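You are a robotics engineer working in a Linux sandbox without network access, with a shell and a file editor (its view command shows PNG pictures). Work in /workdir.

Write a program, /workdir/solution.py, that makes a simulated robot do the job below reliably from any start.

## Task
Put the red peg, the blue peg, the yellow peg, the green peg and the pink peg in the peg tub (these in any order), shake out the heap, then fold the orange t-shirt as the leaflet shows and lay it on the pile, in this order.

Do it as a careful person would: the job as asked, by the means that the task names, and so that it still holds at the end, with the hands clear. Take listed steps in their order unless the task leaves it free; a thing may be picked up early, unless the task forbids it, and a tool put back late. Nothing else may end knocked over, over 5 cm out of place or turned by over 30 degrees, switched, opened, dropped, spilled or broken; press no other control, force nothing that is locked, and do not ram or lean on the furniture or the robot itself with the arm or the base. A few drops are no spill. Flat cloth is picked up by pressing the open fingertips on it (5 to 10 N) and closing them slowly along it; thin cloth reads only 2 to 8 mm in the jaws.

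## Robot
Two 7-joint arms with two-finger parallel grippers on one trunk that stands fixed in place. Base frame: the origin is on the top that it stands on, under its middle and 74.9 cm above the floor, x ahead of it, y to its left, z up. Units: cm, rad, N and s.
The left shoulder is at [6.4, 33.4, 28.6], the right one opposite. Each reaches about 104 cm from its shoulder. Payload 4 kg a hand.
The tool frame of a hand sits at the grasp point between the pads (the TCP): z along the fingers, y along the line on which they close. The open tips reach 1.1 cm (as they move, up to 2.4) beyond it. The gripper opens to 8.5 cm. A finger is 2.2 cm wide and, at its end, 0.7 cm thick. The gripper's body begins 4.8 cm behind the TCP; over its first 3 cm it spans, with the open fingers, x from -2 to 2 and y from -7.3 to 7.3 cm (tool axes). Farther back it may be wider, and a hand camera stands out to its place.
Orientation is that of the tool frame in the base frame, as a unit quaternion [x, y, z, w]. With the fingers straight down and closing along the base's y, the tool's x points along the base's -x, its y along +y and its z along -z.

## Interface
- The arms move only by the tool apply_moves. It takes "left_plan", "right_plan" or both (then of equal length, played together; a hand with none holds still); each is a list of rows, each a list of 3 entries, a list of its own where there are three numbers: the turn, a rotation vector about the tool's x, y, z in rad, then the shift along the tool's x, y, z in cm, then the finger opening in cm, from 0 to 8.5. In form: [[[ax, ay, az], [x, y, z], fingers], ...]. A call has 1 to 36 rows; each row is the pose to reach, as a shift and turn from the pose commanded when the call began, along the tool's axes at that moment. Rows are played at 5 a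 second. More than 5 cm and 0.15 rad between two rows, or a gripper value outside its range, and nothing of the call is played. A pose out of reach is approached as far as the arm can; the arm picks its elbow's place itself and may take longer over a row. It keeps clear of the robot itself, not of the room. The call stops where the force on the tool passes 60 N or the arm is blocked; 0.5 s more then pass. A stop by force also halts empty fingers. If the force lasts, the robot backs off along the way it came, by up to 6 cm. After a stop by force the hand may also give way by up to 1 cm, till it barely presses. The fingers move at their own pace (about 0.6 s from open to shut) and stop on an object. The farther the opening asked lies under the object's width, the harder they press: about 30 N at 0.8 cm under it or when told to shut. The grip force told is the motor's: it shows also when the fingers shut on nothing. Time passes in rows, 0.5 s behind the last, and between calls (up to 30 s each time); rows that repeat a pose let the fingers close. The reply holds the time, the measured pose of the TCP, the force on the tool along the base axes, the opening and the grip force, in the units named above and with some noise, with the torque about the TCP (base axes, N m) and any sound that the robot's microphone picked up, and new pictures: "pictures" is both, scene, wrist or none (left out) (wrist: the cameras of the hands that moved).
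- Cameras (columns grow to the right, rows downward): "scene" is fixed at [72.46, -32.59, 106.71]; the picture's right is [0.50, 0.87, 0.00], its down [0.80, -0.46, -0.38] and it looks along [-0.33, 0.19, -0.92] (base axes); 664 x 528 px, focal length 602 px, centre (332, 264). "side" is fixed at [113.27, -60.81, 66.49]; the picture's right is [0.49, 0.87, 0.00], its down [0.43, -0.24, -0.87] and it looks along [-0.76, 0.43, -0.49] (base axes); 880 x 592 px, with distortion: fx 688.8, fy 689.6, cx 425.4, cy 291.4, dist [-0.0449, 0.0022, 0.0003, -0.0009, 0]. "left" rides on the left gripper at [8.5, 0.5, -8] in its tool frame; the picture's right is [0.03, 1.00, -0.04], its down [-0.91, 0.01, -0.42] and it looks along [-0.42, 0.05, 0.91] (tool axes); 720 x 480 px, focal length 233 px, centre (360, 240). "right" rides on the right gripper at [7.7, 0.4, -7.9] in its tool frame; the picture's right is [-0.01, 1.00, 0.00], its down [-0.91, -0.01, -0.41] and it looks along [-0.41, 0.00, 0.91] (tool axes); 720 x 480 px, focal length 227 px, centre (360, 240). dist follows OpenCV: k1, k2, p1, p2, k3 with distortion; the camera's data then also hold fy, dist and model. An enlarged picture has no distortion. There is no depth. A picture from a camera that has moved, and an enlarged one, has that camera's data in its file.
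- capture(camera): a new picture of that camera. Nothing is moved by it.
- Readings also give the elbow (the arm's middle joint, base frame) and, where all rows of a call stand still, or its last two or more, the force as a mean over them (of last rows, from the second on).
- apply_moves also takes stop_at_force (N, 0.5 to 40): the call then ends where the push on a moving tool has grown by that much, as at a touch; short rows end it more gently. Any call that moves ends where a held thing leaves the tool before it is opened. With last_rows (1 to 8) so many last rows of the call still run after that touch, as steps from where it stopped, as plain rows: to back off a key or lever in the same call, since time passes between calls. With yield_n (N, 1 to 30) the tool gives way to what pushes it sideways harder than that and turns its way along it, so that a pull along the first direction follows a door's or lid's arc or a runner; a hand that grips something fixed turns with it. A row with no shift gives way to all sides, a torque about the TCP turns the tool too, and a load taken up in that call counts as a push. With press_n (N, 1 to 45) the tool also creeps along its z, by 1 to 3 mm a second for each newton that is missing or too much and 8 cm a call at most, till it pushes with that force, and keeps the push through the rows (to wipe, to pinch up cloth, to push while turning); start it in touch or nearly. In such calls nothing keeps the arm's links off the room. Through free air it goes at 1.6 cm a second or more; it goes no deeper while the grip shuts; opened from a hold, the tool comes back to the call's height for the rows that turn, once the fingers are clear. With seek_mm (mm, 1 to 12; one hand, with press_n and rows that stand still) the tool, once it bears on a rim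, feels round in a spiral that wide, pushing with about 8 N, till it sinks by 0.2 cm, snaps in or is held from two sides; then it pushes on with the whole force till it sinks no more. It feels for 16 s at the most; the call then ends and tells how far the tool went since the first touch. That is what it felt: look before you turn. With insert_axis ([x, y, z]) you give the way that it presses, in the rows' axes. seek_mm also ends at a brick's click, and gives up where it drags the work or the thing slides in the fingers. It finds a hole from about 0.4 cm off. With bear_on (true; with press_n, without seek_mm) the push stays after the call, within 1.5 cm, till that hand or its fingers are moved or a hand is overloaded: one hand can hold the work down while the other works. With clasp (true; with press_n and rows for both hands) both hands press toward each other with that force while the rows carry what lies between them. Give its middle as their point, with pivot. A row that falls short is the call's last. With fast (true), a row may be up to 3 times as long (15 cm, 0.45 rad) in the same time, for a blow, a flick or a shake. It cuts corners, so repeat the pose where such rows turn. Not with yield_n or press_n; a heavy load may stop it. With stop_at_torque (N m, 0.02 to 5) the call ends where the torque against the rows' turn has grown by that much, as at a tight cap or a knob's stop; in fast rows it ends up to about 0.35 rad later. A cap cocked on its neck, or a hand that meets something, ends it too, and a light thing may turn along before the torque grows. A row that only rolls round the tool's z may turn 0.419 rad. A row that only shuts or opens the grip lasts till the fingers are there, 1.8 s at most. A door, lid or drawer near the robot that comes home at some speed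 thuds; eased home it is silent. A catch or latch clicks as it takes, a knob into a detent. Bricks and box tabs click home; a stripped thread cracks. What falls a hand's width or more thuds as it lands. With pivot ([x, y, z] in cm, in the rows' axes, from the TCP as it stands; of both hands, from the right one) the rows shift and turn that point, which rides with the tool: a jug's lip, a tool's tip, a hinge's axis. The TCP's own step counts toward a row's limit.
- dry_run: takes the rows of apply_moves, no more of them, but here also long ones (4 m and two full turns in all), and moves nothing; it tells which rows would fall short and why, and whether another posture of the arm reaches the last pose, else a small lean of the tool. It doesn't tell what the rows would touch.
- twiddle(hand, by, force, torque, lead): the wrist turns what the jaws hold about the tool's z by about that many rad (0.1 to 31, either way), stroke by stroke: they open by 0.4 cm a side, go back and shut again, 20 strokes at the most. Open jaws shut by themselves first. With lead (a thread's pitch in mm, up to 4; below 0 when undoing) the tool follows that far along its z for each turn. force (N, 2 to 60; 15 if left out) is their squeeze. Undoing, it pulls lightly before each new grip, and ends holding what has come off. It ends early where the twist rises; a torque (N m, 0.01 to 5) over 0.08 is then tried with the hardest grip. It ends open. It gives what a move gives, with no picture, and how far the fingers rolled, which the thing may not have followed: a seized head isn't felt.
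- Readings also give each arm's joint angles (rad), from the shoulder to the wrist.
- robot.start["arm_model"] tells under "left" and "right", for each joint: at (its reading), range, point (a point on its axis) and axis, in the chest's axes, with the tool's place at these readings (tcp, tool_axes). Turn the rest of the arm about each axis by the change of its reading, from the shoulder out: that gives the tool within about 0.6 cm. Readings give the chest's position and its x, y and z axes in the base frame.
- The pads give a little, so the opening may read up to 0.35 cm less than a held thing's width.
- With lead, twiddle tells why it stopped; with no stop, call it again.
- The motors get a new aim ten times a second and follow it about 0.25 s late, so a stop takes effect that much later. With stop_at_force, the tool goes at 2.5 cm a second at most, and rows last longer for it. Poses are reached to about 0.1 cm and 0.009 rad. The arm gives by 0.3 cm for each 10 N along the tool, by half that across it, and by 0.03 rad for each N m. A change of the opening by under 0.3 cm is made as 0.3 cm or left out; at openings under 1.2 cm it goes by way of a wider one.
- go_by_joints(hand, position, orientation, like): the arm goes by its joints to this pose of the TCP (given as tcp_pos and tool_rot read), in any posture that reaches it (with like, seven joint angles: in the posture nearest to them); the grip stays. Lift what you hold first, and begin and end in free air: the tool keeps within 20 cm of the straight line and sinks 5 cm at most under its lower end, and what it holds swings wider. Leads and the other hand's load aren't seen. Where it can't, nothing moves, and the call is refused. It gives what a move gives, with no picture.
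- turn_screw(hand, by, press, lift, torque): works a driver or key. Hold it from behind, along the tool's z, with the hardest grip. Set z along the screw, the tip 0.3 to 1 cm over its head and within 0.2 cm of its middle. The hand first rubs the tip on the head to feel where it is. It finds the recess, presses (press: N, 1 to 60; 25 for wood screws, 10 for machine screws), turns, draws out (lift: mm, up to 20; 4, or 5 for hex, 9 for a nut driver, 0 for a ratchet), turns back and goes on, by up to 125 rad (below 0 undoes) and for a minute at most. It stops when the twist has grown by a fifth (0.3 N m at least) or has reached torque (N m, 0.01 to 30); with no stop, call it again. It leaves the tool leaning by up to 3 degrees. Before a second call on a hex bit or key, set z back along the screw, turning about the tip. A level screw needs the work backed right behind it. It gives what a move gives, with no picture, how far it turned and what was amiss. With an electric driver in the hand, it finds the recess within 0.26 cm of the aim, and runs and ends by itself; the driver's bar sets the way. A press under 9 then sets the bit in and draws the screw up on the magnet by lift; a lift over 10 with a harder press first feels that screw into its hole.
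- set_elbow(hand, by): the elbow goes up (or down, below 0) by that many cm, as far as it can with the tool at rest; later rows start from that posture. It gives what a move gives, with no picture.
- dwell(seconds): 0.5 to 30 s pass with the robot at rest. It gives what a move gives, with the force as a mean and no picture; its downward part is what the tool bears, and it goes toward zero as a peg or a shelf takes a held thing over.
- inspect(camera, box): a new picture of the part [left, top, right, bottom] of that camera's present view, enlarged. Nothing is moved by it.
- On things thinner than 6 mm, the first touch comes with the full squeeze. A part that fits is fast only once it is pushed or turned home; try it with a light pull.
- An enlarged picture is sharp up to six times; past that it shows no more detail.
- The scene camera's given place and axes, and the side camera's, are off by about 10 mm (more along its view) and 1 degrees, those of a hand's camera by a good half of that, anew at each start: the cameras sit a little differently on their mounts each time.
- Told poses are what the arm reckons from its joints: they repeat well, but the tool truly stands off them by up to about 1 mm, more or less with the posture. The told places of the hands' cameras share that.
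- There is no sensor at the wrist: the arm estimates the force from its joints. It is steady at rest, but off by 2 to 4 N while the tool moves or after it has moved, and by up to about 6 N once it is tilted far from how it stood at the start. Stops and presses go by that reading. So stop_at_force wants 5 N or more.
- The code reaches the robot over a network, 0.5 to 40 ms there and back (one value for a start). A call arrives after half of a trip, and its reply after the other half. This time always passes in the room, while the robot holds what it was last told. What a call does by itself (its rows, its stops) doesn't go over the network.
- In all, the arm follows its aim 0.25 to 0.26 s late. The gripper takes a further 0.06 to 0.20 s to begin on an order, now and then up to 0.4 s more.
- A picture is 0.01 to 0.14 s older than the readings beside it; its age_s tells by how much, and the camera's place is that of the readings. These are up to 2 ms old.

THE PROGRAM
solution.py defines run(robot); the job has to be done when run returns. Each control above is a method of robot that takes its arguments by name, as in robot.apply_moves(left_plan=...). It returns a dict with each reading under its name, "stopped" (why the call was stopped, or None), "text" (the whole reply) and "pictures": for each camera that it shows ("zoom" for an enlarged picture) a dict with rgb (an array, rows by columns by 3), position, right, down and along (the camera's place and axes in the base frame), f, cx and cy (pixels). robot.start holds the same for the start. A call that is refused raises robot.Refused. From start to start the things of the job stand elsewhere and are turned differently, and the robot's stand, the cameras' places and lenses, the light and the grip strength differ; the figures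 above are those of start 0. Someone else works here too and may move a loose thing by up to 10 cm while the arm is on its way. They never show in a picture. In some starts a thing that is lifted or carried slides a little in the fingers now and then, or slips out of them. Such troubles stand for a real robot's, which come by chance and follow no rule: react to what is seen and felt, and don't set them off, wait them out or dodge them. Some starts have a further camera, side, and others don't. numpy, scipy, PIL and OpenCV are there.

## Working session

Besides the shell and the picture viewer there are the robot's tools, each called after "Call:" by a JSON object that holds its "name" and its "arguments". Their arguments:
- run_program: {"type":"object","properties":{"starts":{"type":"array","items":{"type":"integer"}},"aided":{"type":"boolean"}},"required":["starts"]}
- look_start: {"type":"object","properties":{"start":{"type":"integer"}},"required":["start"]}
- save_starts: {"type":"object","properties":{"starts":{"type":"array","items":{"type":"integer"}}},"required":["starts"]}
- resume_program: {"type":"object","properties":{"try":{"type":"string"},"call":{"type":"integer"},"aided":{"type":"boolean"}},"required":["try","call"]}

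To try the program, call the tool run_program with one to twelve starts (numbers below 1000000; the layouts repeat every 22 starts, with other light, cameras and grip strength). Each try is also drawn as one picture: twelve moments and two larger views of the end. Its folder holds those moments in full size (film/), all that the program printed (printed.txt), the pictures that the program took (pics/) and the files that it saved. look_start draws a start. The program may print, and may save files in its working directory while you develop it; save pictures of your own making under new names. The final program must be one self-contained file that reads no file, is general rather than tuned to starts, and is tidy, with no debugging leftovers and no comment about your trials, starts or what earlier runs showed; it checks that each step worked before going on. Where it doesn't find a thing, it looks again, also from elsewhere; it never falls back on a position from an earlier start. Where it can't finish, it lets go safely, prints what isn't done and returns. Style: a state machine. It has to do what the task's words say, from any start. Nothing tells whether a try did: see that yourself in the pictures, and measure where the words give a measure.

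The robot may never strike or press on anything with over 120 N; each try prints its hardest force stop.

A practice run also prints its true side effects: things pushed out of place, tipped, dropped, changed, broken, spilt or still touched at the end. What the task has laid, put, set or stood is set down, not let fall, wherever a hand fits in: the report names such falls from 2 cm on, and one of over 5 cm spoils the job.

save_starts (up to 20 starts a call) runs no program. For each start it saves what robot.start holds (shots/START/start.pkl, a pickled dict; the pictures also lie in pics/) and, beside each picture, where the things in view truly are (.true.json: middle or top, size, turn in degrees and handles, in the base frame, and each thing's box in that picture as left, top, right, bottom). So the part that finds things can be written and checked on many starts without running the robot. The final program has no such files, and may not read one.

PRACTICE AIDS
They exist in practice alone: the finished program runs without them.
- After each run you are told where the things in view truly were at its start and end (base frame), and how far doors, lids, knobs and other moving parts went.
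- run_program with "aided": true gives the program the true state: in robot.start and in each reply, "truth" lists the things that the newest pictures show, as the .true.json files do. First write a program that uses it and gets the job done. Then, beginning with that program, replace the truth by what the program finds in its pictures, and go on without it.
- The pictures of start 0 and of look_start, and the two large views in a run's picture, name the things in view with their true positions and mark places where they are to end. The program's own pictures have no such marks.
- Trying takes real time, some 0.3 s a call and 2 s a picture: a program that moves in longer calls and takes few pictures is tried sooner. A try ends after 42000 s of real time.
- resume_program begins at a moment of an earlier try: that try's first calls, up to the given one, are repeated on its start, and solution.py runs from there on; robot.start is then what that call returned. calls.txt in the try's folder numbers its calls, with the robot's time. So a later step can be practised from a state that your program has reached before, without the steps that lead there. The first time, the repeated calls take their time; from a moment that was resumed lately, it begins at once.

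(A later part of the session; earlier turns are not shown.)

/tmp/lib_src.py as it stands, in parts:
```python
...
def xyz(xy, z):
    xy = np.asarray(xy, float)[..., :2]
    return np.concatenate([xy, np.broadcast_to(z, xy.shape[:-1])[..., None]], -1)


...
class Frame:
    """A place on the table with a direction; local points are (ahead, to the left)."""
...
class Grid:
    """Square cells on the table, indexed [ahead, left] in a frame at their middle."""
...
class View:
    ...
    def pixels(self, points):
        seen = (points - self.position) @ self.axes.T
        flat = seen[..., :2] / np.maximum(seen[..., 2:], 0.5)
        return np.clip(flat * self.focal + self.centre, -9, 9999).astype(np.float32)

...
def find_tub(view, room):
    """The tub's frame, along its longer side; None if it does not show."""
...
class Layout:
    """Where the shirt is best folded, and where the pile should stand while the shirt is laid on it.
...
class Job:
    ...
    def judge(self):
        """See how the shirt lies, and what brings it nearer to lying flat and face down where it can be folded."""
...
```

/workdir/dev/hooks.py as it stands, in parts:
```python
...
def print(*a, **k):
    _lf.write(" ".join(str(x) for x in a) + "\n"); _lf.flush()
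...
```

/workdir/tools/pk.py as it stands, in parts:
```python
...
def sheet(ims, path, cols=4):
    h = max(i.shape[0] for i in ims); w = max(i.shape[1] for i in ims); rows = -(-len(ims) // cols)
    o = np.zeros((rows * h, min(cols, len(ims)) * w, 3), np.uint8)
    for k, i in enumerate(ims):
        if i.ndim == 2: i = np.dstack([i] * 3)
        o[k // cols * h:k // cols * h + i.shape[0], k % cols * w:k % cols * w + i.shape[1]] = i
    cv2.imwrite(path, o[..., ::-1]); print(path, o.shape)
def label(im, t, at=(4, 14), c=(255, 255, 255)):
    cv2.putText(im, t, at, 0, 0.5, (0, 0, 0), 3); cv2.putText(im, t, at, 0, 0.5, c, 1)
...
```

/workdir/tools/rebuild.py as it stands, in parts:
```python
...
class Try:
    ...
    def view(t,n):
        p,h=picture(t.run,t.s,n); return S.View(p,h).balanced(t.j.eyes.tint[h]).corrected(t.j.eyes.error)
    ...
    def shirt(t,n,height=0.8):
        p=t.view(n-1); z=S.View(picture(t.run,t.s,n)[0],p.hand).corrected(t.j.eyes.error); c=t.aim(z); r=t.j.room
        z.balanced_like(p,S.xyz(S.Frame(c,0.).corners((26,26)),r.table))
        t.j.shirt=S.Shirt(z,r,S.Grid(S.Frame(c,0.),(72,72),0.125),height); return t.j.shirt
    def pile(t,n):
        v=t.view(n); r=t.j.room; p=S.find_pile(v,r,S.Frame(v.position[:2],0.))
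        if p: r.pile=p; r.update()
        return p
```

View /workdir/view/a.png

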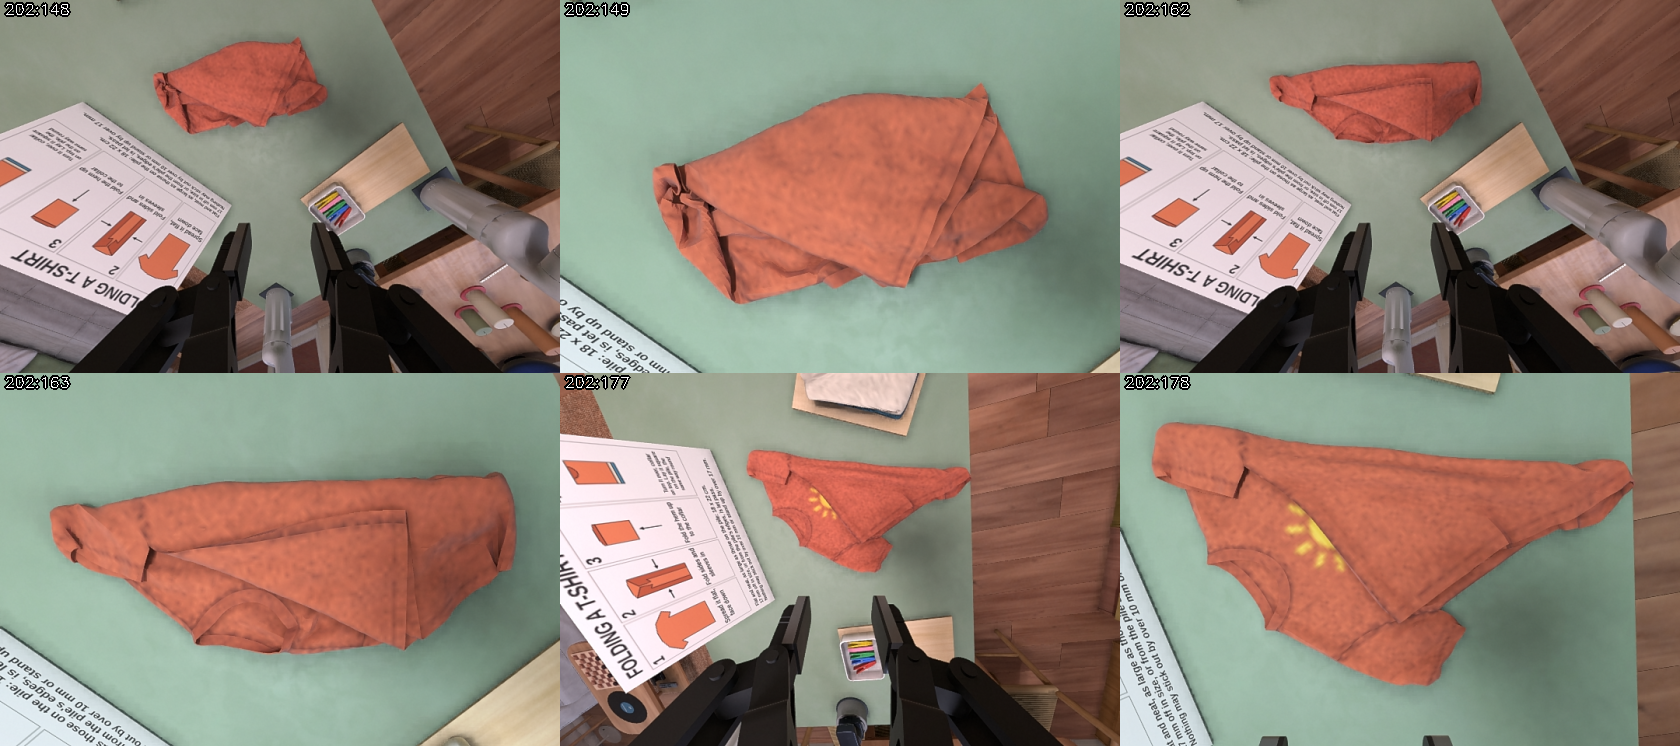

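```bash
cd /workdir && python3 - <<'E'
import sys; sys.path.insert(0,'tools')
from rebuild import *
t=Try(52,202,-0.25); r=t.j.room; print('tub',r.tub,'board',r.board)
ims=[]
for n in [24,34,46,54,65,74,93,111,128,148,162,177,192,194,197,214]:
    v=t.view(n); f=S.find_tub(v,r); print(n,f and (np.round(f.origin,1),round(math.degrees(f.angle))))
    g=S.Grid(S.Frame(np.array([30.,-6]),math.pi),(60,60),0.25); im=cv2.remap(v.rgb,v.pixels(S.xyz(g.xy,2.)),None,cv2.INTER_LINEAR); label(im,str(n)); ims.append(im)
sheet(ims,'view/a.png',8)
E
```

```text
tub Frame(origin=array([23.67426751, -8.96120159]), angle=np.float64(-0.03490658503988664)) board Frame(origin=array([ 23.17349335, -19.00245938]), angle=np.float64(1.509709802975095))
24 (array([23.7, -9. ]), -2)
34 (array([23.8, -9. ]), -2)
46 (array([23.6, -9.3]), -2)
54 (array([23.7, -9. ]), -2)
65 (array([23.8, -9.5]), -2)
74 (array([23.8, -9.1]), -2)
93 (array([23.8, -9.1]), -2)
111 (array([23.8, -9.1]), -2)
128 (array([23.8, -9.1]), -2)
148 (array([24. , -9.1]), -2)
162 (array([23.9, -9.3]), -2)
177 (array([24. , -8.7]), -2)
192 None
194 None
197 None
214 (array([23.9,  2.5]), 1)
view/a.png (480, 1920, 3)
```

View /workdir/view/a.png

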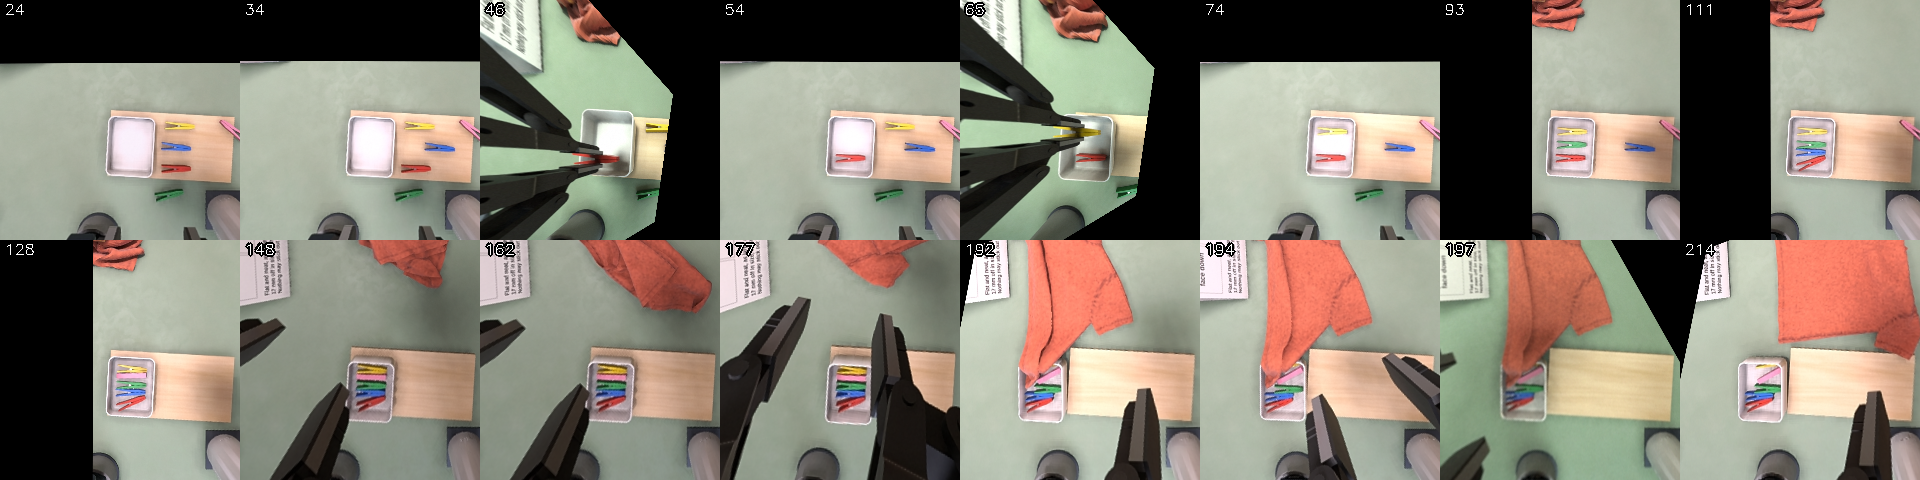

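```bash
cd /workdir && cat tools/fake.py; cat dev/src/40_cloth.py
```

```text
"""a robot that reaches every pose at once, and a shirt made of a polygon: to try the planning alone"""
import sys,time,math; sys.path.insert(0,'/workdir/tools')
from pk import *
from scipy.spatial.transform import Rotation as R
class Fake:
    class Refused(Exception): pass
    def __init__(s):
        s.start=pickle.load(open('/workdir/shots/0/start.pkl','rb')); s.n=dict(s.start); s.t=0; s.rows=0
    def rep(s):
        for h in S.HANDS:
            tcp=np.array(s.n[h+'_tcp_pos']); ax=R.from_quat(s.n[h+'_tool_rot']).as_matrix()
            s.n[h+'_elbow']=S.raised_elbow(h,tcp-31*ax[:,2])[1]; s.n[h+'_joint angles']=[-S.SIDE[h]*S.azimuth(h,tcp)]
        s.n['stopped']=None; s.n['text']=''; return dict(s.n)
    def apply_moves(s,**k):
        for h in S.HANDS:
            if h+'_plan' in k:
                P=k[h+'_plan']; m=3 if k.get('fast') else 1
                sh=np.array([[0,0,0]]+[r[1] for r in P]); ro=R.from_rotvec([[0,0,0]]+[r[0] for r in P])
                assert S.norm(np.diff(sh,axis=0)).max()<=5*m and (ro[:-1].inv()*ro[1:]).magnitude().max()<=0.15*m
                a,t,g=P[-1]; r=R.from_quat(s.n[h+'_tool_rot'])
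                s.n[h+'_tcp_pos']=np.array(s.n[h+'_tcp_pos'])+r.apply(t); s.n[h+'_tool_rot']=(r*R.from_rotvec(a)).as_quat(); s.n[h+'_opening']=max(g,0.7); n=len(P)
        s.t+=0.2*n+0.5; return s.rep()
    def go_by_joints(s,hand,position,orientation,like):
        s.n[hand+'_tcp_pos']=position; s.n[hand+'_tool_rot']=orientation; return s.rep()
    def set_elbow(s,**k): return s.rep()
    dwell=set_elbow
def poly_shirt(P):
    sh=S.Shirt.__new__(S.Shirt); g=sh.grid=S.Grid(S.Frame(P.mean(0),0.0),(72,72),0.25)
    sh.mask=cv2.fillPoly(np.zeros(g.shape,np.uint8),[np.rint(g.index(P)[:,::-1]).astype(np.int32)],1)>0
    sh.points=g.xy[sh.mask]; sh.face_up=False; sh.found=True; sh.centre=sh.points.mean(0); sh.area=g.area(sh.mask)
    sh.outline=g.place(cv2.findContours(sh.mask.astype(np.uint8),cv2.RETR_EXTERNAL,cv2.CHAIN_APPROX_NONE)[0][0][:,0,::-1]); return sh
def rooms():
    out={}
    for f in sorted(glob.glob('/workdir/runs/0*_start*/log.txt'))[::-1]:
        r,s=int(f.split('/')[-2][:3]),int(f.split('start')[1][:-8])
        if r>=28 and s%22 not in out and len(files(r,s))>9: out[s%22]=files(r,s)[9]
    for f in glob.glob('/workdir/dev/rooms/*.pkl'): out.setdefault(int(f.split('/')[-1][:-4]),f)
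    return dict(sorted(out.items()))
def job(f):
    rb=Fake(); j=S.Job(rb); j.room.__dict__.update(room(load(f)).__dict__)
    for h in S.HANDS: j.arms.grip[h]=4.0; j.arms.unwind(h,[*S.REST[h],S.azimuth(h,S.REST[h]),0,0])
    j.worst=[]; fo=j.arms.follow
    def follow(p,w,**k): j.worst.append(w); return fo(p,w,**k)
    j.arms.follow=follow
    for t in (j.pile,j.board): t.feel=lambda *a,fe=t.feel: fe(*a) or True
    j.see_board=lambda: j.arms.travel({},16)
    return j,rb
def plot(r):
    im=np.zeros(r.grid.shape+(3,),np.uint8); im[r.top]=(0,90,0); im[r.floor>0]=(150,120,60); im[r.heights>0]=(200,200,200)
    im=cv2.resize(im[::-1,::-1],None,fx=2.5,fy=2.5,interpolation=cv2.INTER_NEAREST)
    px=lambda P: np.rint((189.5-r.grid.index(P))[...,::-1]*2.5).astype(np.int32)
    for p in S.POSTS: cv2.circle(im,tuple(px(np.array(p)).tolist()),12,(90,90,90),-1)
    return im,px
# ---------------------------------------------------------------- handling cloth

def uncrossed(angle):
    """The direction from the right hand to the left one, counted so that the arms don't cross on the way to another."""
    return math.pi / 2 + wrap(angle - math.pi / 2)


@dataclass
class Fold:
    """A spot of the cloth, where and how high it is to be let go, and how far the open fingers then stroke on."""
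    spot: Spot
    target: np.ndarray
    height: float
    stroke: float


class Cloth:
    """Pinches, lifts, shakes and lays cloth."""

    def __init__(self, arms, room):
        self.arms, self.room = arms, room

    def holds(self, hand, least=0.0):
        return self.arms.grip[hand] == 0 and self.arms.opening(hand) > max(least, 0.08)

    def check_held(self, hands):
        if not all(map(self.holds, hands)):
            raise Trouble("the cloth left the fingers")

    def finger_levels(self, spot):
        """What each open finger would come down on at a spot; where it has no room, that counts as endlessly high."""
        room = self.room
        corners = np.array([[spot.at + side * reach * spot.inward + edge * across(spot.inward) for edge in (-1.3, 1.3)
                             for reach in (spot.opening / 2, spot.opening / 2 + 1)] for side in (1, -1)])
        free = room.grid.at(room.top, corners) & (norm(corners[..., None, :] - POSTS).min(-1) > 6.0)
        for frame, size in ((room.tub, TUB), (room.leaflet, LEAFLET)):
            free &= (np.abs(frame.local(corners)) > np.add(size, 2) / 2).any(-1)
        return np.where(free, room.surface(corners), np.inf).max(1)

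    def level_spot(self, spot, toward=None):
        """The spot, moved inward or toward a point as far as is needed for both fingers to stand on one level."""
        for shift in np.arange(0, 4.6, 0.5):
            moved = replace(spot, at=spot.at + shift * (spot.inward if toward is None else unit(toward - spot.at)))
            first, second = self.finger_levels(moved)
            if first == second < np.inf:
                any_way = (self.finger_levels(replace(moved, inward=across(spot.inward))) == first).all()
                return moved if any_way else replace(moved, slack=min(spot.slack, deg(15)))
        return spot

    def over_spot(self, spot, height):
        level = np.nan_to_num(self.finger_levels(spot), posinf=self.room.surface(spot.at)).max()
        return Way(xyz(spot.at, level + spot.thickness + height), spot.opening, float(angle_of(spot.inward)), spot.slack,
                   scoop=spot.scoop * spot.inward)

    def pinch(self, spots, then, clearance=12.0):
        """Press the open fingertips on each spot and close them along the cloth."""
        arms = self.arms
        if any(np.isinf(self.finger_levels(spot)).any() for spot in spots.values()):
            raise Trouble("the fingers have no room there")
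        presses = {hand: self.over_spot(spot, 0.15) for hand, spot in spots.items()}
        arms.travel({hand: self.over_spot(spot, 5.0) for hand, spot in spots.items()}, clearance,
                    {hand: [presses[hand]] + then[hand] for hand in spots})
        arms.go({hand: [way] for hand, way in presses.items()}, then, pace=(1.8, 0.1), hold=1)
        pressed = {hand: np.r_[spots[hand].at, max(way.at[2], arms.tip(hand)[2] - 0.3), arms.pose(hand)[3:]]
                   for hand, way in presses.items()}
        for attempt in range(3):
            shut = {}
            for hand, pose in pressed.items():
                jaws = across(along(pose[3]))
                slide = 0.3 * pose[6] * (jaws @ spots[hand].inward) * jaws
                shut[hand] = [pose + [*slide, -0.3 - 0.25 * over(pose[4:6] @ along(pose[3])), 0, 0, 0, -pose[6]]]
            arms.play(shut)
            pressed = {hand: pose + [*(0.7 * spots[hand].inward), -0.25 * (arms.force(hand)[2] < 12), 0, 0, 0, 0.5]
                       for hand, pose in pressed.items() if not self.holds(hand, spots[hand].least * (attempt < 2))}
            if not pressed:
                return
            if attempt < 2:
                arms.play({hand: [pose + [0, 0, 2, 0, 0, 0, 0]] * 3 + [pose] * 2 for hand, pose in pressed.items()})
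        raise Trouble("the fingers closed on nothing")

    def let_go(self, hands, opening=4.0, strokes=None):
        """Open the fingers, stroke on with them to turn the pinched edge over if `strokes` tells so, and lift them."""
        arms = self.arms
        arms.nudge({hand: 0.1 * UP for hand in hands}, grip=opening)
        ends = {hand: Way(arms.tip(hand) + xyz(strokes[hand] if strokes else (0, 0), 0.0), opening, arms.pose(hand)[3] + math.pi / 2,
                          tilt=deg(63), cant=deg(56), lean=arms.pose(hand)[4:6]) for hand in hands}
        if strokes:
            arms.go({hand: [end] for hand, end in ends.items()}, pace=(1.6, 0.1))
        arms.go({hand: [replace(end, at=end.at + 7 * UP, slack=deg(15))] for hand, end in ends.items()})

    def swing(self, fold):
        """The ways of a pinched edge as it is folded over; the last one is the end of the stroke."""
        spot, target, room = fold.spot, fold.target, self.room
        start, level, landing = spot.bite, room.surface(spot.at), room.surface(target) + fold.height
        t = np.array([0.17, 0.35, 0.55, 0.78, 1.0])
        share = 0.3 * (1 - np.cos(math.pi * t)) + 0.4 * t
        arc = xyz(start + share[:, None] * (target - start),
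                  level + share * (landing - level) + (0.36 * norm(target - start) + 0.5) * np.sin(math.pi * t))
        return [Way(point, 0.0, float(angle_of(spot.inward)), min(spot.slack + deg(15), deg(90)), deg(56), deg(48), rigid=2.0)
                for point in (*arc, xyz(target + self.free_stroke(target, spot.inward, fold.stroke), landing))]

    def free_stroke(self, start, direction, most):
        """As much of a stroke as keeps the fingers off the things on the table."""
        lengths = np.arange(0, most + 0.1, 0.5)
        free = self.room.grid.at(self.room.clear, start[:2] + (lengths[:, None] + 2.0) * direction) > 2.0
        return lengths[np.logical_and.accumulate(free)].max(initial=0.0) * direction

    def folders(self, folds):
        """The cost of making these folds at once, and which hand is to make which."""
        choices = []
        for hands in itertools.permutations(HANDS, len(folds)):
            ways = {hand: [self.over_spot(fold.spot, 0.0), *self.swing(fold)[2::3]] for hand, fold in zip(hands, folds)}
            choices.append((self.arms.cost(ways), dict(zip(hands, folds))))
        return min(choices, key=lambda choice: choice[0])

    def fold(self, folds):
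        ways = {hand: self.swing(fold) for hand, fold in folds.items()}
        self.pinch({hand: fold.spot for hand, fold in folds.items()}, ways)
        self.lay(ways, 3.5, (3.2, 0.13))

    def lay(self, ways, opening, pace=STEADY):
        """Carry the cloth through all ways but the last, let go of it and stroke on to the last."""
        self.arms.go({hand: path[:-1] for hand, path in ways.items()}, {hand: path[-1:] for hand, path in ways.items()}, pace=pace)
        self.check_held(ways)
        self.let_go(ways, opening, {hand: path[-1].at - path[-2].at for hand, path in ways.items()})

    def line(self):
        """The middle of the two hands, the direction from the right to the left one, and their distance."""
        left, right = (self.arms.tip(hand) for hand in HANDS)
        return (left + right) / 2, float(angle_of(left - right)), float(norm(left - right))

    @staticmethod
    def abreast(start, *stops):
        """Both hands' ways through stops given like `line`, with the arms never crossing."""
        stops = [np.r_[middle, uncrossed(angle), span] for middle, angle, span in (start, *stops)]
        ways = {hand: [] for hand in HANDS}
        for a, b in zip(stops, stops[1:]):
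            count = max(1, math.ceil(norm(b[:3] - a[:3]) / 22), math.ceil(abs(b[3] - a[3]) / deg(25)))
            for stop, hand in itertools.product(np.linspace(a, b, count + 1)[1:], HANDS):
                ways[hand].append(Way(stop[:3] + SIDE[hand] * xyz(along(stop[3]) * stop[4] / 2, 0.0), turn=(b[3] - a[3]) / count))
        return ways

    def stretch(self, widest):
        """Draw the hands apart till the cloth is taut."""
        middle, angle, span = self.line()
        if widest > span + 1:
            self.arms.go(self.abreast(self.line(), (middle, angle, widest)), pace=(1.2, 0.1), stop_at_force=6)
        self.check_held(HANDS)
        return self.line()[2] - 1.2

    def shake(self, hands, direction, size, times):
        beat = size * np.array([[*direction, -1.0], [*direction, -1.0], [0, 0, 0], [0, 0, 0]])
        self.arms.nudge({hand: np.tile(beat, (times, 1)) for hand in hands}, pace=(14.0, 0.44))
        self.check_held(hands)


STAND_OFF, CLASP = 2.8, 14


@dataclass
class Tray:
    """A board with a load, which is slid over the table between the flat sides of the shut fingers."""
    arms: Arms
    name: str                   # the names of its own frame and of its load's in the room
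    load: str
    size: tuple
    load_size: tuple
    top: float
    board: Frame = field(default_factory=lambda: Frame(np.zeros(2), 0.0))       # in its own frame
    home: Frame = None
    came_from: Frame = None

    @property
    def frame(self):
        return getattr(self.arms.room, self.name)

    def things(self, frame):
        """Its own frame and its load's if it stood in that frame, or nowhere if that is None."""
        return {self.load: frame and frame.placed(self.frame.seen(getattr(self.arms.room, self.load))), self.name: frame}

    def stands_at(self, frame):
        for name, thing in self.things(frame).items():
            setattr(self.arms.room, name, thing)
        self.arms.room.update()

    def holds(self):
        """The pairs of points, in its own frame, at which the left and the right hand could clasp the board."""
        for axis, side, offset in itertools.product((0, 1), (1, -1), (-1, 0, 1)):
            out, beside = np.eye(2)[axis], np.eye(2)[1 - axis]
            reach = offset * min(self.size[1 - axis] / 2 - 3.5, 9.5)
            yield self.board.world(reach * beside + np.outer([side, -side], out) * (self.size[axis] / 2 + 1.0))

    def on_the_way(self, shift, turn, share):
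        """Where the board is, and its angle, after a share of a slide, which bows away from the robot."""
        bow = np.minimum(np.abs(shift), (7.0, 0.0)) / 2 * math.sin(math.pi * share)
        return self.frame.origin + share * shift + bow, self.frame.angle + share * turn

    def stands(self, avoid=()):
        """Places round the board's, and the cost of sliding it to each without meeting certain points."""
        x, y, turn = (a.ravel() for a in np.mgrid[-42:43:3, -42:43:3, -90:91:15])
        start = Places(self.frame.origin, self.frame.angle)
        halfway, stands = (Places(*self.on_the_way(np.c_[x, y], np.radians(turn), share)) for share in (0.5, 1))
        outline, room = Frame(np.zeros(2), 0.0).corners(np.add(self.size, 4)), self.arms.room
        cost = 0.4 * np.min([sum(pair_strain(p.at(left + out * (left - right)), p.at(right + out * (right - left)))
                                 for p in (start, stands) for out in (0, 0.45)) for left, right in self.holds()], 0)
        with room.as_if(**self.things(None)):
            cost += 2 * sum(places.crowding(room, outline, (4.0, 4.0)) for places in (stands, halfway))
        cost += 0.3 * over(2.5, np.min([room.grid.at(room.inland, stands.at(corner)) for corner in outline], 0))
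        cost += 3 * over(8.0, room.grid.at(room.inland, stands.at(self.frame.local(getattr(room, self.load).origin))))
        cost += 10 * over(18.0, stands.origin[:, 0])
        cost += 100 * (np.minimum(stands.gap(self.size, avoid), halfway.gap(self.size, avoid)) < 2.5)
        return stands, np.where(np.hypot(x, y) + np.abs(turn) > 0, cost + 1.0 + 0.03 * np.hypot(x, y) + 0.025 * np.abs(turn), 0)

    def ways(self, hold, frames, gap=0.0, height=0.05):
        out, turns = unit(hold[0] - hold[1]), np.diff([frame.angle for frame in (frames[0], *frames)])
        return {hand: [Way(xyz(frame.world(point + SIDE[hand] * gap * out), self.arms.room.table + height), 0.0,
                           frame.angle + angle_of(out) + math.pi / 2, deg(15), deg(6), deg(56), turn=turn, lean=np.zeros(2),
                           beside=(self.things(frame)[self.load], self.load_size, self.top), rigid=2.0 * (gap < STAND_OFF))
                       for frame, turn in zip(frames, turns)] for hand, point in zip(HANDS, hold)}

    def above(self, hold, frame):
        return {hand: replace(path[0], tilt=deg(42)) for hand, path in self.ways(hold, [frame], STAND_OFF, 10.5).items()}

    def plan(self, goal):
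        """The cost of sliding the board to a goal, the best hold for it and the frames on the way."""
        room, start, costs = self.arms.room, self.frame, []
        shift, turn = goal.origin - start.origin, wrap(goal.angle - start.angle)
        frames = [Frame(*self.on_the_way(shift, turn, share))
                  for share in np.linspace(0, 1, 2 + int(max(abs(turn) / deg(12), norm(shift) / 7)))]
        likely = sorted(self.holds(), key=lambda hold: sum(pair_strain(*xyz(f.world(hold), 0.0)) for f in (start, goal)))
        with room.as_if(**self.things(None)):
            level = room.grid.depth(room.floor + room.heights == 0)
            for hold in likely[:4]:
                first, slide, last = self.above(hold, start), self.ways(hold, frames, 1.5), self.above(hold, frames[-1])
                ways = {hand: [first[hand], *slide[hand], last[hand]] for hand in HANDS}
                spare = room.grid.at(level, np.array([way.at for path in ways.values() for way in path])).min()
                costs.append(self.arms.plan(ways, False)[1] + 4 * over(2.5, spare))
        return min(costs), likely[np.argmin(costs)], frames

    def slide(self, goal):
        arms = self.arms
        _, hold, frames = self.plan(goal)
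        self.home, self.came_from = self.home or self.frame, self.frame
        beside, onward = self.ways(hold, frames[:1], STAND_OFF), self.ways(hold, frames, 0.5)
        with arms.room.as_if(**self.things(None)):
            arms.travel(self.above(hold, self.frame), 16.0, {hand: beside[hand] + onward[hand] for hand in HANDS})
            arms.go(beside, onward, pace=GENTLE)
            poses = arms.plan(onward)[0]
            arms.play({hand: path[:1] for hand, path in poses.items()}, (1.2, 0.1))
            arms.play({hand: path[:1] for hand, path in poses.items()}, hold=4, clasp=True, press_n=CLASP)
            clasped = self.feel(hold, self.frame.angle)
            for k, frame in enumerate(frames[1:], 1):
                clasped = clasped and self.push(hold, frame, {hand: path[k] for hand, path in poses.items()})
            outward = unit(np.subtract(*self.frame.world(hold)))
            arms.nudge({hand: xyz(2.3 * SIDE[hand] * outward, 0.6) for hand in HANDS}, pace=GENTLE)
            beside = self.ways(hold, [self.frame], STAND_OFF, 0.6)
            arms.go({hand: [*beside[hand], way] for hand, way in self.above(hold, self.frame).items()})
        if not clasped:
            raise Trouble("the hands did not hold the board")

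    def push(self, hold, frame, poses):
        """Slide the clasped board a short way, with the fingertips just on the table; returns whether they are still on it."""
        arms, ends = self.arms, {}
        turned = unit(np.subtract(*frame.world(hold))) - unit(np.subtract(*self.frame.world(hold)))
        for hand, pose in poses.items():
            tip = arms.tip(hand)
            sink = max(np.clip(0.03 * (7 - arms.force(hand)[2]), -0.4, 0.2), min(1.5 * (tip[2] - pose[2] - 0.15), 0.5))
            give = 0.35 * SIDE[hand] * turned @ along(azimuth(hand, tip))       # an arm that is pushed outward rises
            end = np.r_[frame.world(self.frame.local(tip[:2])), tip[2] - sink - give, pose[3:]]
            ends[hand] = [arms.pose(hand) - [0, 0, sink, 0, 0, 0, 0], end]
        try:
            arms.play(ends, (1.4, 0.06), hold=1, clasp=True, press_n=CLASP)
            for hand in HANDS:
                arms.raise_elbow(hand)
        finally:
            clasped = self.feel(hold, frame.angle)
        return clasped

    def feel(self, hold, angle):
        """Note where the board stands between the hands, turned to about that angle; returns whether they are on it."""
        left, right = ((tcp + 2.0 * axes[:, 2])[:2] for tcp, axes in map(self.arms.tool, HANDS))
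        angle += wrap(angle_of(left - right) - angle_of(hold[0] - hold[1]) - angle)
        self.stands_at(Frame(Frame((left + right) / 2, angle).world(-hold.mean(0)), angle))
        return abs(norm(left - right) - norm(hold[0] - hold[1])) < 1.8

    def home_stand(self):
        """Where the board and a load that has shifted on it are as near to their first places as both can be."""
        return self.home.placed(Frame(-self.board.origin / 2, -self.board.angle / 2))

    def slide_home(self):
        """Slide the board back to where it stood, or only turn it if it has more than one hold's turn to go."""
        turn = self.frame.seen(self.home_stand()).angle
        self.slide(self.home_stand() if abs(turn) < deg(100) else replace(self.frame, angle=self.frame.angle + turn / 2))

    def is_home(self, within):
        return not self.home or self.frame.near(self.home_stand(), within, deg(4 * within))
```

```bash
cd /workdir && cat dev/src/35_layout.py; sed -n 120,223p dev/src/30_shirt.py
```

```text
FOLDED, CARRY = (22.3, 18.0), 6.8
ANOTHER_LAY, CRAMPED = 3.0, 12.0


class Layout:
    """Where the shirt is best folded, and where the pile should stand while the shirt is laid on it.

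    A side of 1 means that the left hand works on the left of the frame in question.
    """

    def __init__(self, room, pile):
        self.room, self.pile = room, pile
        self.stands = self.pile_stands(30)
        places = Places.roomy(room, OUTLINE)
        cost = self.folding(places) + places.crowding(room, OUTLINE)
        self.benches = {side: places.best(cost + places.two_hands(HEM, side) + places.two_hands((42, 14), side, 44))
                        for side in (1, -1)}
        self.cost, bench = min(self.benches.values(), key=lambda bench: bench[0])
        self.middle = bench.world((20, 0))

    def pile_stands(self, count, avoid=()):
        """Good places to slide the pile to without meeting certain points, with their cost and the hands' side there."""
        stands, sliding = self.pile.stands(avoid)
        laying = {side: sum(stands.two_hands((v, CARRY), side, z) for v, z in ((14, 30), (-9, 6))) for side in (1, -1)}
        return [(cost, stand, side) for side in laying for cost, stand in stands.few(sliding + 2 * laying[side], count)]

    def in_the_way(self, stand, points):
        """How far the pile would run into these points (the last axis but one) on its way to a stand."""
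        pile = self.room.pile
        frames = (stand, Frame((stand.origin + pile.origin) / 2, (stand.angle + pile.angle) / 2))
        depth = np.max([(np.add(PILE_BOARD, 5) / 2 - np.abs(f.local(points))).min(-1).max(-1) for f in frames], 0)
        return over(depth) * (not stand.near(pile))

    def folding(self, places, outline=OUTLINE):
        """The cost of folding the shirt in these frames and of taking it to the pile from there."""
        cost = places.crowding(self.room, outline)
        for point, mirror in itertools.product((HEM, SHOULDER_TIP), (1, MIRROR)):
            cost += 0.5 * places.one_hand(point * mirror, (point[0], 0))
        cost += sum(0.3 * over(5.0, self.room.grid.at(self.room.clear, places.at((45, left)))) ** 2 for left in (CARRY, -CARRY))
        cost += 2 * np.min([places.two_hands((1, 6), s) + places.two_hands((36, 6), s) for s in (1, -1)], 0)
        packet = np.stack([places.at(p)[:, :2] for p in itertools.product((18, 30, 42), (-10, 0, 10))], 1)
        lifting = {side: 2 * places.two_hands((20, CARRY), -side) for side in (1, -1)}
        return cost + np.min([more + lifting[side] + 2 * self.in_the_way(stand, packet)
                              + 1.5 * np.abs(wrap(stand.angle + math.pi - places.angle)) for more, stand, side in self.stands], 0)

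    def moving_on(self, places):
        """The cost of taking the shirt by its hem from these frames to a better one, and of folding it there."""
        return ANOTHER_LAY + np.min([places.two_hands(HEM, side) + cost for side, (cost, _) in self.benches.items()], 0)

    def spreading(self, places):
        return np.minimum(self.folding(places), self.moving_on(places))

        hull = cv2.convexHull(frame.local(self.outline).astype(np.float32))[:, 0].astype(float)
        widest = np.argmax(hull[:, 1] - np.roll(hull[:, 1], 1))
        return hull[[widest, widest - 1]]

    def sleeves(self, frame):
        """How far the shorter sleeve stands out from the body."""
        local = frame.local(self.outline)
        left = local[local[:, 0] > LOWER_CUFF[0], 1]
        return min(left.max(initial=0.0), -left.min(initial=0.0)) - ARMPIT[1]

    def covers(self, frame, ahead, left):
        """The share of a stretch of a frame that lies under the cloth."""
        return self.grid.at(self.mask, frame.world(list(itertools.product(range(*ahead), range(*left))))).mean()

    def outermost(self, direction):
        return self.outline[np.argmax(self.outline @ direction)]

    def corners(self, frame, angle):
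        """The outermost points at that angle to the left and to the right of a frame's direction."""
        return np.array([self.outermost(along(frame.angle + side * angle)) for side in (1, -1)])

    def edge(self, start, direction):
        """Where the cloth ends on the way from a point within it."""
        ray = start + np.arange(0, 40, 0.1)[:, None] * direction
        return ray[np.argmin(self.grid.at(self.mask, ray))]

    def rear_corner(self, frame, side):
        """The point of the edge behind a frame that lies a finger's width in from its left (1) or right (-1) end."""
        rear = frame.local(self.edge(frame.origin, -frame.ahead))[0]
        half = side * frame.local(self.edge(frame.world((rear + 3.5, 0)), side * frame.left))[1]
        return self.edge(frame.world((rear + 3.5, side * np.clip(half - 1.7, 5.8, 7.6))), -frame.ahead)

    def rectangle(self, angle):
        """The rectangle that follows the straight parts of the outline, pointing about that way, and its size."""
        frame = Frame(self.centre, angle + wrap(self.grid.rectangle(self.mask)[0].angle - angle, math.pi / 2))
        for _ in range(2):
            spans = np.linspace(-0.33, 0.33, 9)[:, None] * np.ptp(frame.local(self.outline), axis=0)
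            left, right = (frame.local([self.edge(frame.world((v, 0)), s * frame.left) for v in spans[:, 0]]) for s in (1, -1))
            top, bottom = (frame.local([self.edge(frame.world((0, u)), s * frame.ahead) for u in spans[:, 1]]) for s in (1, -1))
            high, low = np.array([top[:, 0].max(), left[:, 1].mean()]), np.array([bottom[:, 0].mean(), right[:, 1].mean()])
            frame = Frame(frame.world((high + low) / 2), frame.angle + np.polyfit(*(left + right).T, 1)[0])
        return frame, high - low

    def sticks_out(self, frame, size):
        """How far the cloth stands out beyond a rectangle."""
        return (np.abs(frame.local(self.outline)) - size / 2).max()


class Places:
    """Many frames on the table, so that the costs of all can be worked out at once."""

    def __init__(self, origin, angle):
        self.origin, self.angle = np.reshape(origin, (-1, 2)), np.ravel(angle)
        self.ahead = along(self.angle)

    @classmethod
    def roomy(cls, room, outline):
        """The frames within reach in which cloth of this outline has the most room."""
        xy = room.grid.xy[::2, ::2][((room.clear > 0) & (room.inland > 0))[::2, ::2]]
        xy = xy[(xy[:, 0] > 0) & (norm(xy) < 96)]
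        every = cls(np.repeat(xy, 36, 0), np.tile(np.radians(np.arange(0, 360, 10)), len(xy)))
        cost = every.crowding(room, outline) + sum(every.one_hand(point) for point in outline[::len(outline) // 4])
        best = np.argsort(cost)[:4000]
        return cls(every.origin[best], every.angle[best])

    def at(self, local, height=0.0):
        return xyz(self.origin + local[0] * self.ahead + local[1] * across(self.ahead), height)

    def crowding(self, room, outline, borne=None):
        """The cost of too little room for an outline, of which the table has to bear all but the cuffs, or just its middle."""
        borne = np.array(borne or (np.inf, 19.0 if outline is OUTLINE else np.inf))
        things = 0.2 * over(3.0, room.clear) ** 2 + 2.0 * over(1.5, room.clear) + 0.03 * over(7.0, room.clear) + 0.4 * room.floor
        edge = 0.2 * over(2.5, room.inland) ** 2 + 0.03 * over(7.0, room.inland)
        rim = walk(outline, 5.0)[0]
        return sum(room.grid.at(things, self.at(p)) + room.grid.at(edge, self.at(np.clip(p, -borne, borne)))
                   for p in [*rim, *(rim[::3] + rim.mean(0)) / 2, rim.mean(0)])

    def gap(self, size, points):
        """How far a rectangle in each frame stays from all of these points."""
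        offsets = np.reshape(points, (-1, 1, 2)) - self.origin
        local = np.stack([(offsets * axis).sum(-1) for axis in (self.ahead, across(self.ahead))], -1)
        return norm(over(np.abs(local), np.divide(size, 2))).min(0, initial=99.0)

    def one_hand(self, *points):
        return np.min([sum(strain(hand, self.at(p)) for p in points) for hand in HANDS], 0)

    def two_hands(self, local, side, height=0.0):
        """The strain with the left hand at a local point, mirrored if `side` is -1, and the right one opposite."""
        return pair_strain(self.at((local[0], side * local[1]), height), self.at((local[0], -side * local[1]), height))

    def frame(self, k):
        return Frame(self.origin[k], float(self.angle[k]))

    def best(self, cost):
        return float(np.min(cost)), self.frame(np.argmin(cost))

    def few(self, cost, count):
        """The best frames that differ from each other, with their costs."""
        cost = np.array(cost, float)
        for _ in range(count):
            least, frame = self.best(cost)
            yield least, frame
            cost[norm(self.origin - frame.origin) / 7 + np.abs(wrap(self.angle - frame.angle)) / deg(28) < 1] += 1000
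```

```bash
cd /workdir && cat > /tmp/r202.py <<'E'
import sys; sys.path.insert(0,'/workdir/tools')
from rebuild import *
t=Try(52,202,-0.25); j=t.j; r=j.room
print(t.pile(131)); j.layout=S.Layout(r,j.pile); print(j.layout.cost,j.layout.benches)
j.see_shirt=lambda h=0.5: t.shirt(178,0.5)
j.visits['lay_by_hem']=0
go=j.arms.go
def g(w,*a,**k):
    print('go',{h:[np.round(x.at,1).tolist() for x in p] for h,p in w.items()}); return go(w,*a,**k)
j.arms.go=g
fo=j.arms.follow
def follow(p,w,**k): print('   worst',w); return fo(p,w,**k)
j.arms.follow=follow
st=j.judge(); print(st.__name__,j.measures,j.frame); st()
E
python3 /tmp/r202.py
```

```text
Frame(origin=array([ 91.80831951, -24.30868518]), angle=np.float64(1.0995574287564276))
8.483374344555484 {1: (11.433373837343861, Frame(origin=array([46.5,  3.5]), angle=4.886921905584122)), -1: (8.483374344555484, Frame(origin=array([72.5, -2.5]), angle=3.6651914291880923))}
lay_by_hem {'hem': np.float64(29.076352970108402), 'top': np.float64(0.01996105883156268), 'hem_off': np.float64(15.382474430819844), 'collar_off': np.float64(19.342264477943093), 'body': np.float64(0.7254150702426565), 'yoke': np.float64(0.0), 'area': np.float64(858.859375), 'sun': np.float64(15.03125), 'fold': np.float64(87.36141288524747), 'move': np.float64(11.605091982225643)} Frame(origin=array([ 76.43625382, -14.57535602]), angle=2.7571413676519536)
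   worst 1.1531032077057677
go {'left': [[82.4, 4.3, -0.1]], 'right': [[64.9, -40.7, -0.1]]}
   worst 1.1404052570367909
go {'left': [[78.4, 5.3, 14.8], [73.0, 5.4, 27.2], [67.6, 5.5, 39.8], [72.3, 0.8, 43.4], [75.2, -6.0, 47.1], [75.8, -14.2, 50.8]], 'right': [[62.1, -37.9, 14.8], [56.7, -37.8, 27.2], [51.4, -37.8, 39.8], [42.4, -34.4, 43.4], [35.1, -29.0, 47.1], [30.3, -22.2, 50.8]]}
   worst 0.8777753472213911
go {'left': [[78.0, -30.4, 45.8], [78.0, -30.4, 37.8], [77.5, -27.5, 31.8], [75.6, -16.7, 21.8], [73.7, -5.8, 11.9], [71.8, 5.0, 2.0], [70.9, 9.9, 0.8]], 'right': [[33.7, -38.3, 45.8], [33.7, -38.3, 37.8], [33.2, -35.3, 31.8], [31.3, -24.5, 21.8], [29.4, -13.6, 11.9], [27.5, -2.8, 2.0], [26.6, 2.1, 0.8]]}
   worst 2.606360390762495
go {'left': [[70.9, 9.9, 0.8]], 'right': [[25.7, 7.0, 0.8]]}
   worst 0.19011109498092538
go {'left': [[70.9, 9.9, 7.8]], 'right': [[25.7, 7.0, 7.8]]}
   worst 0.3561489910325334
```

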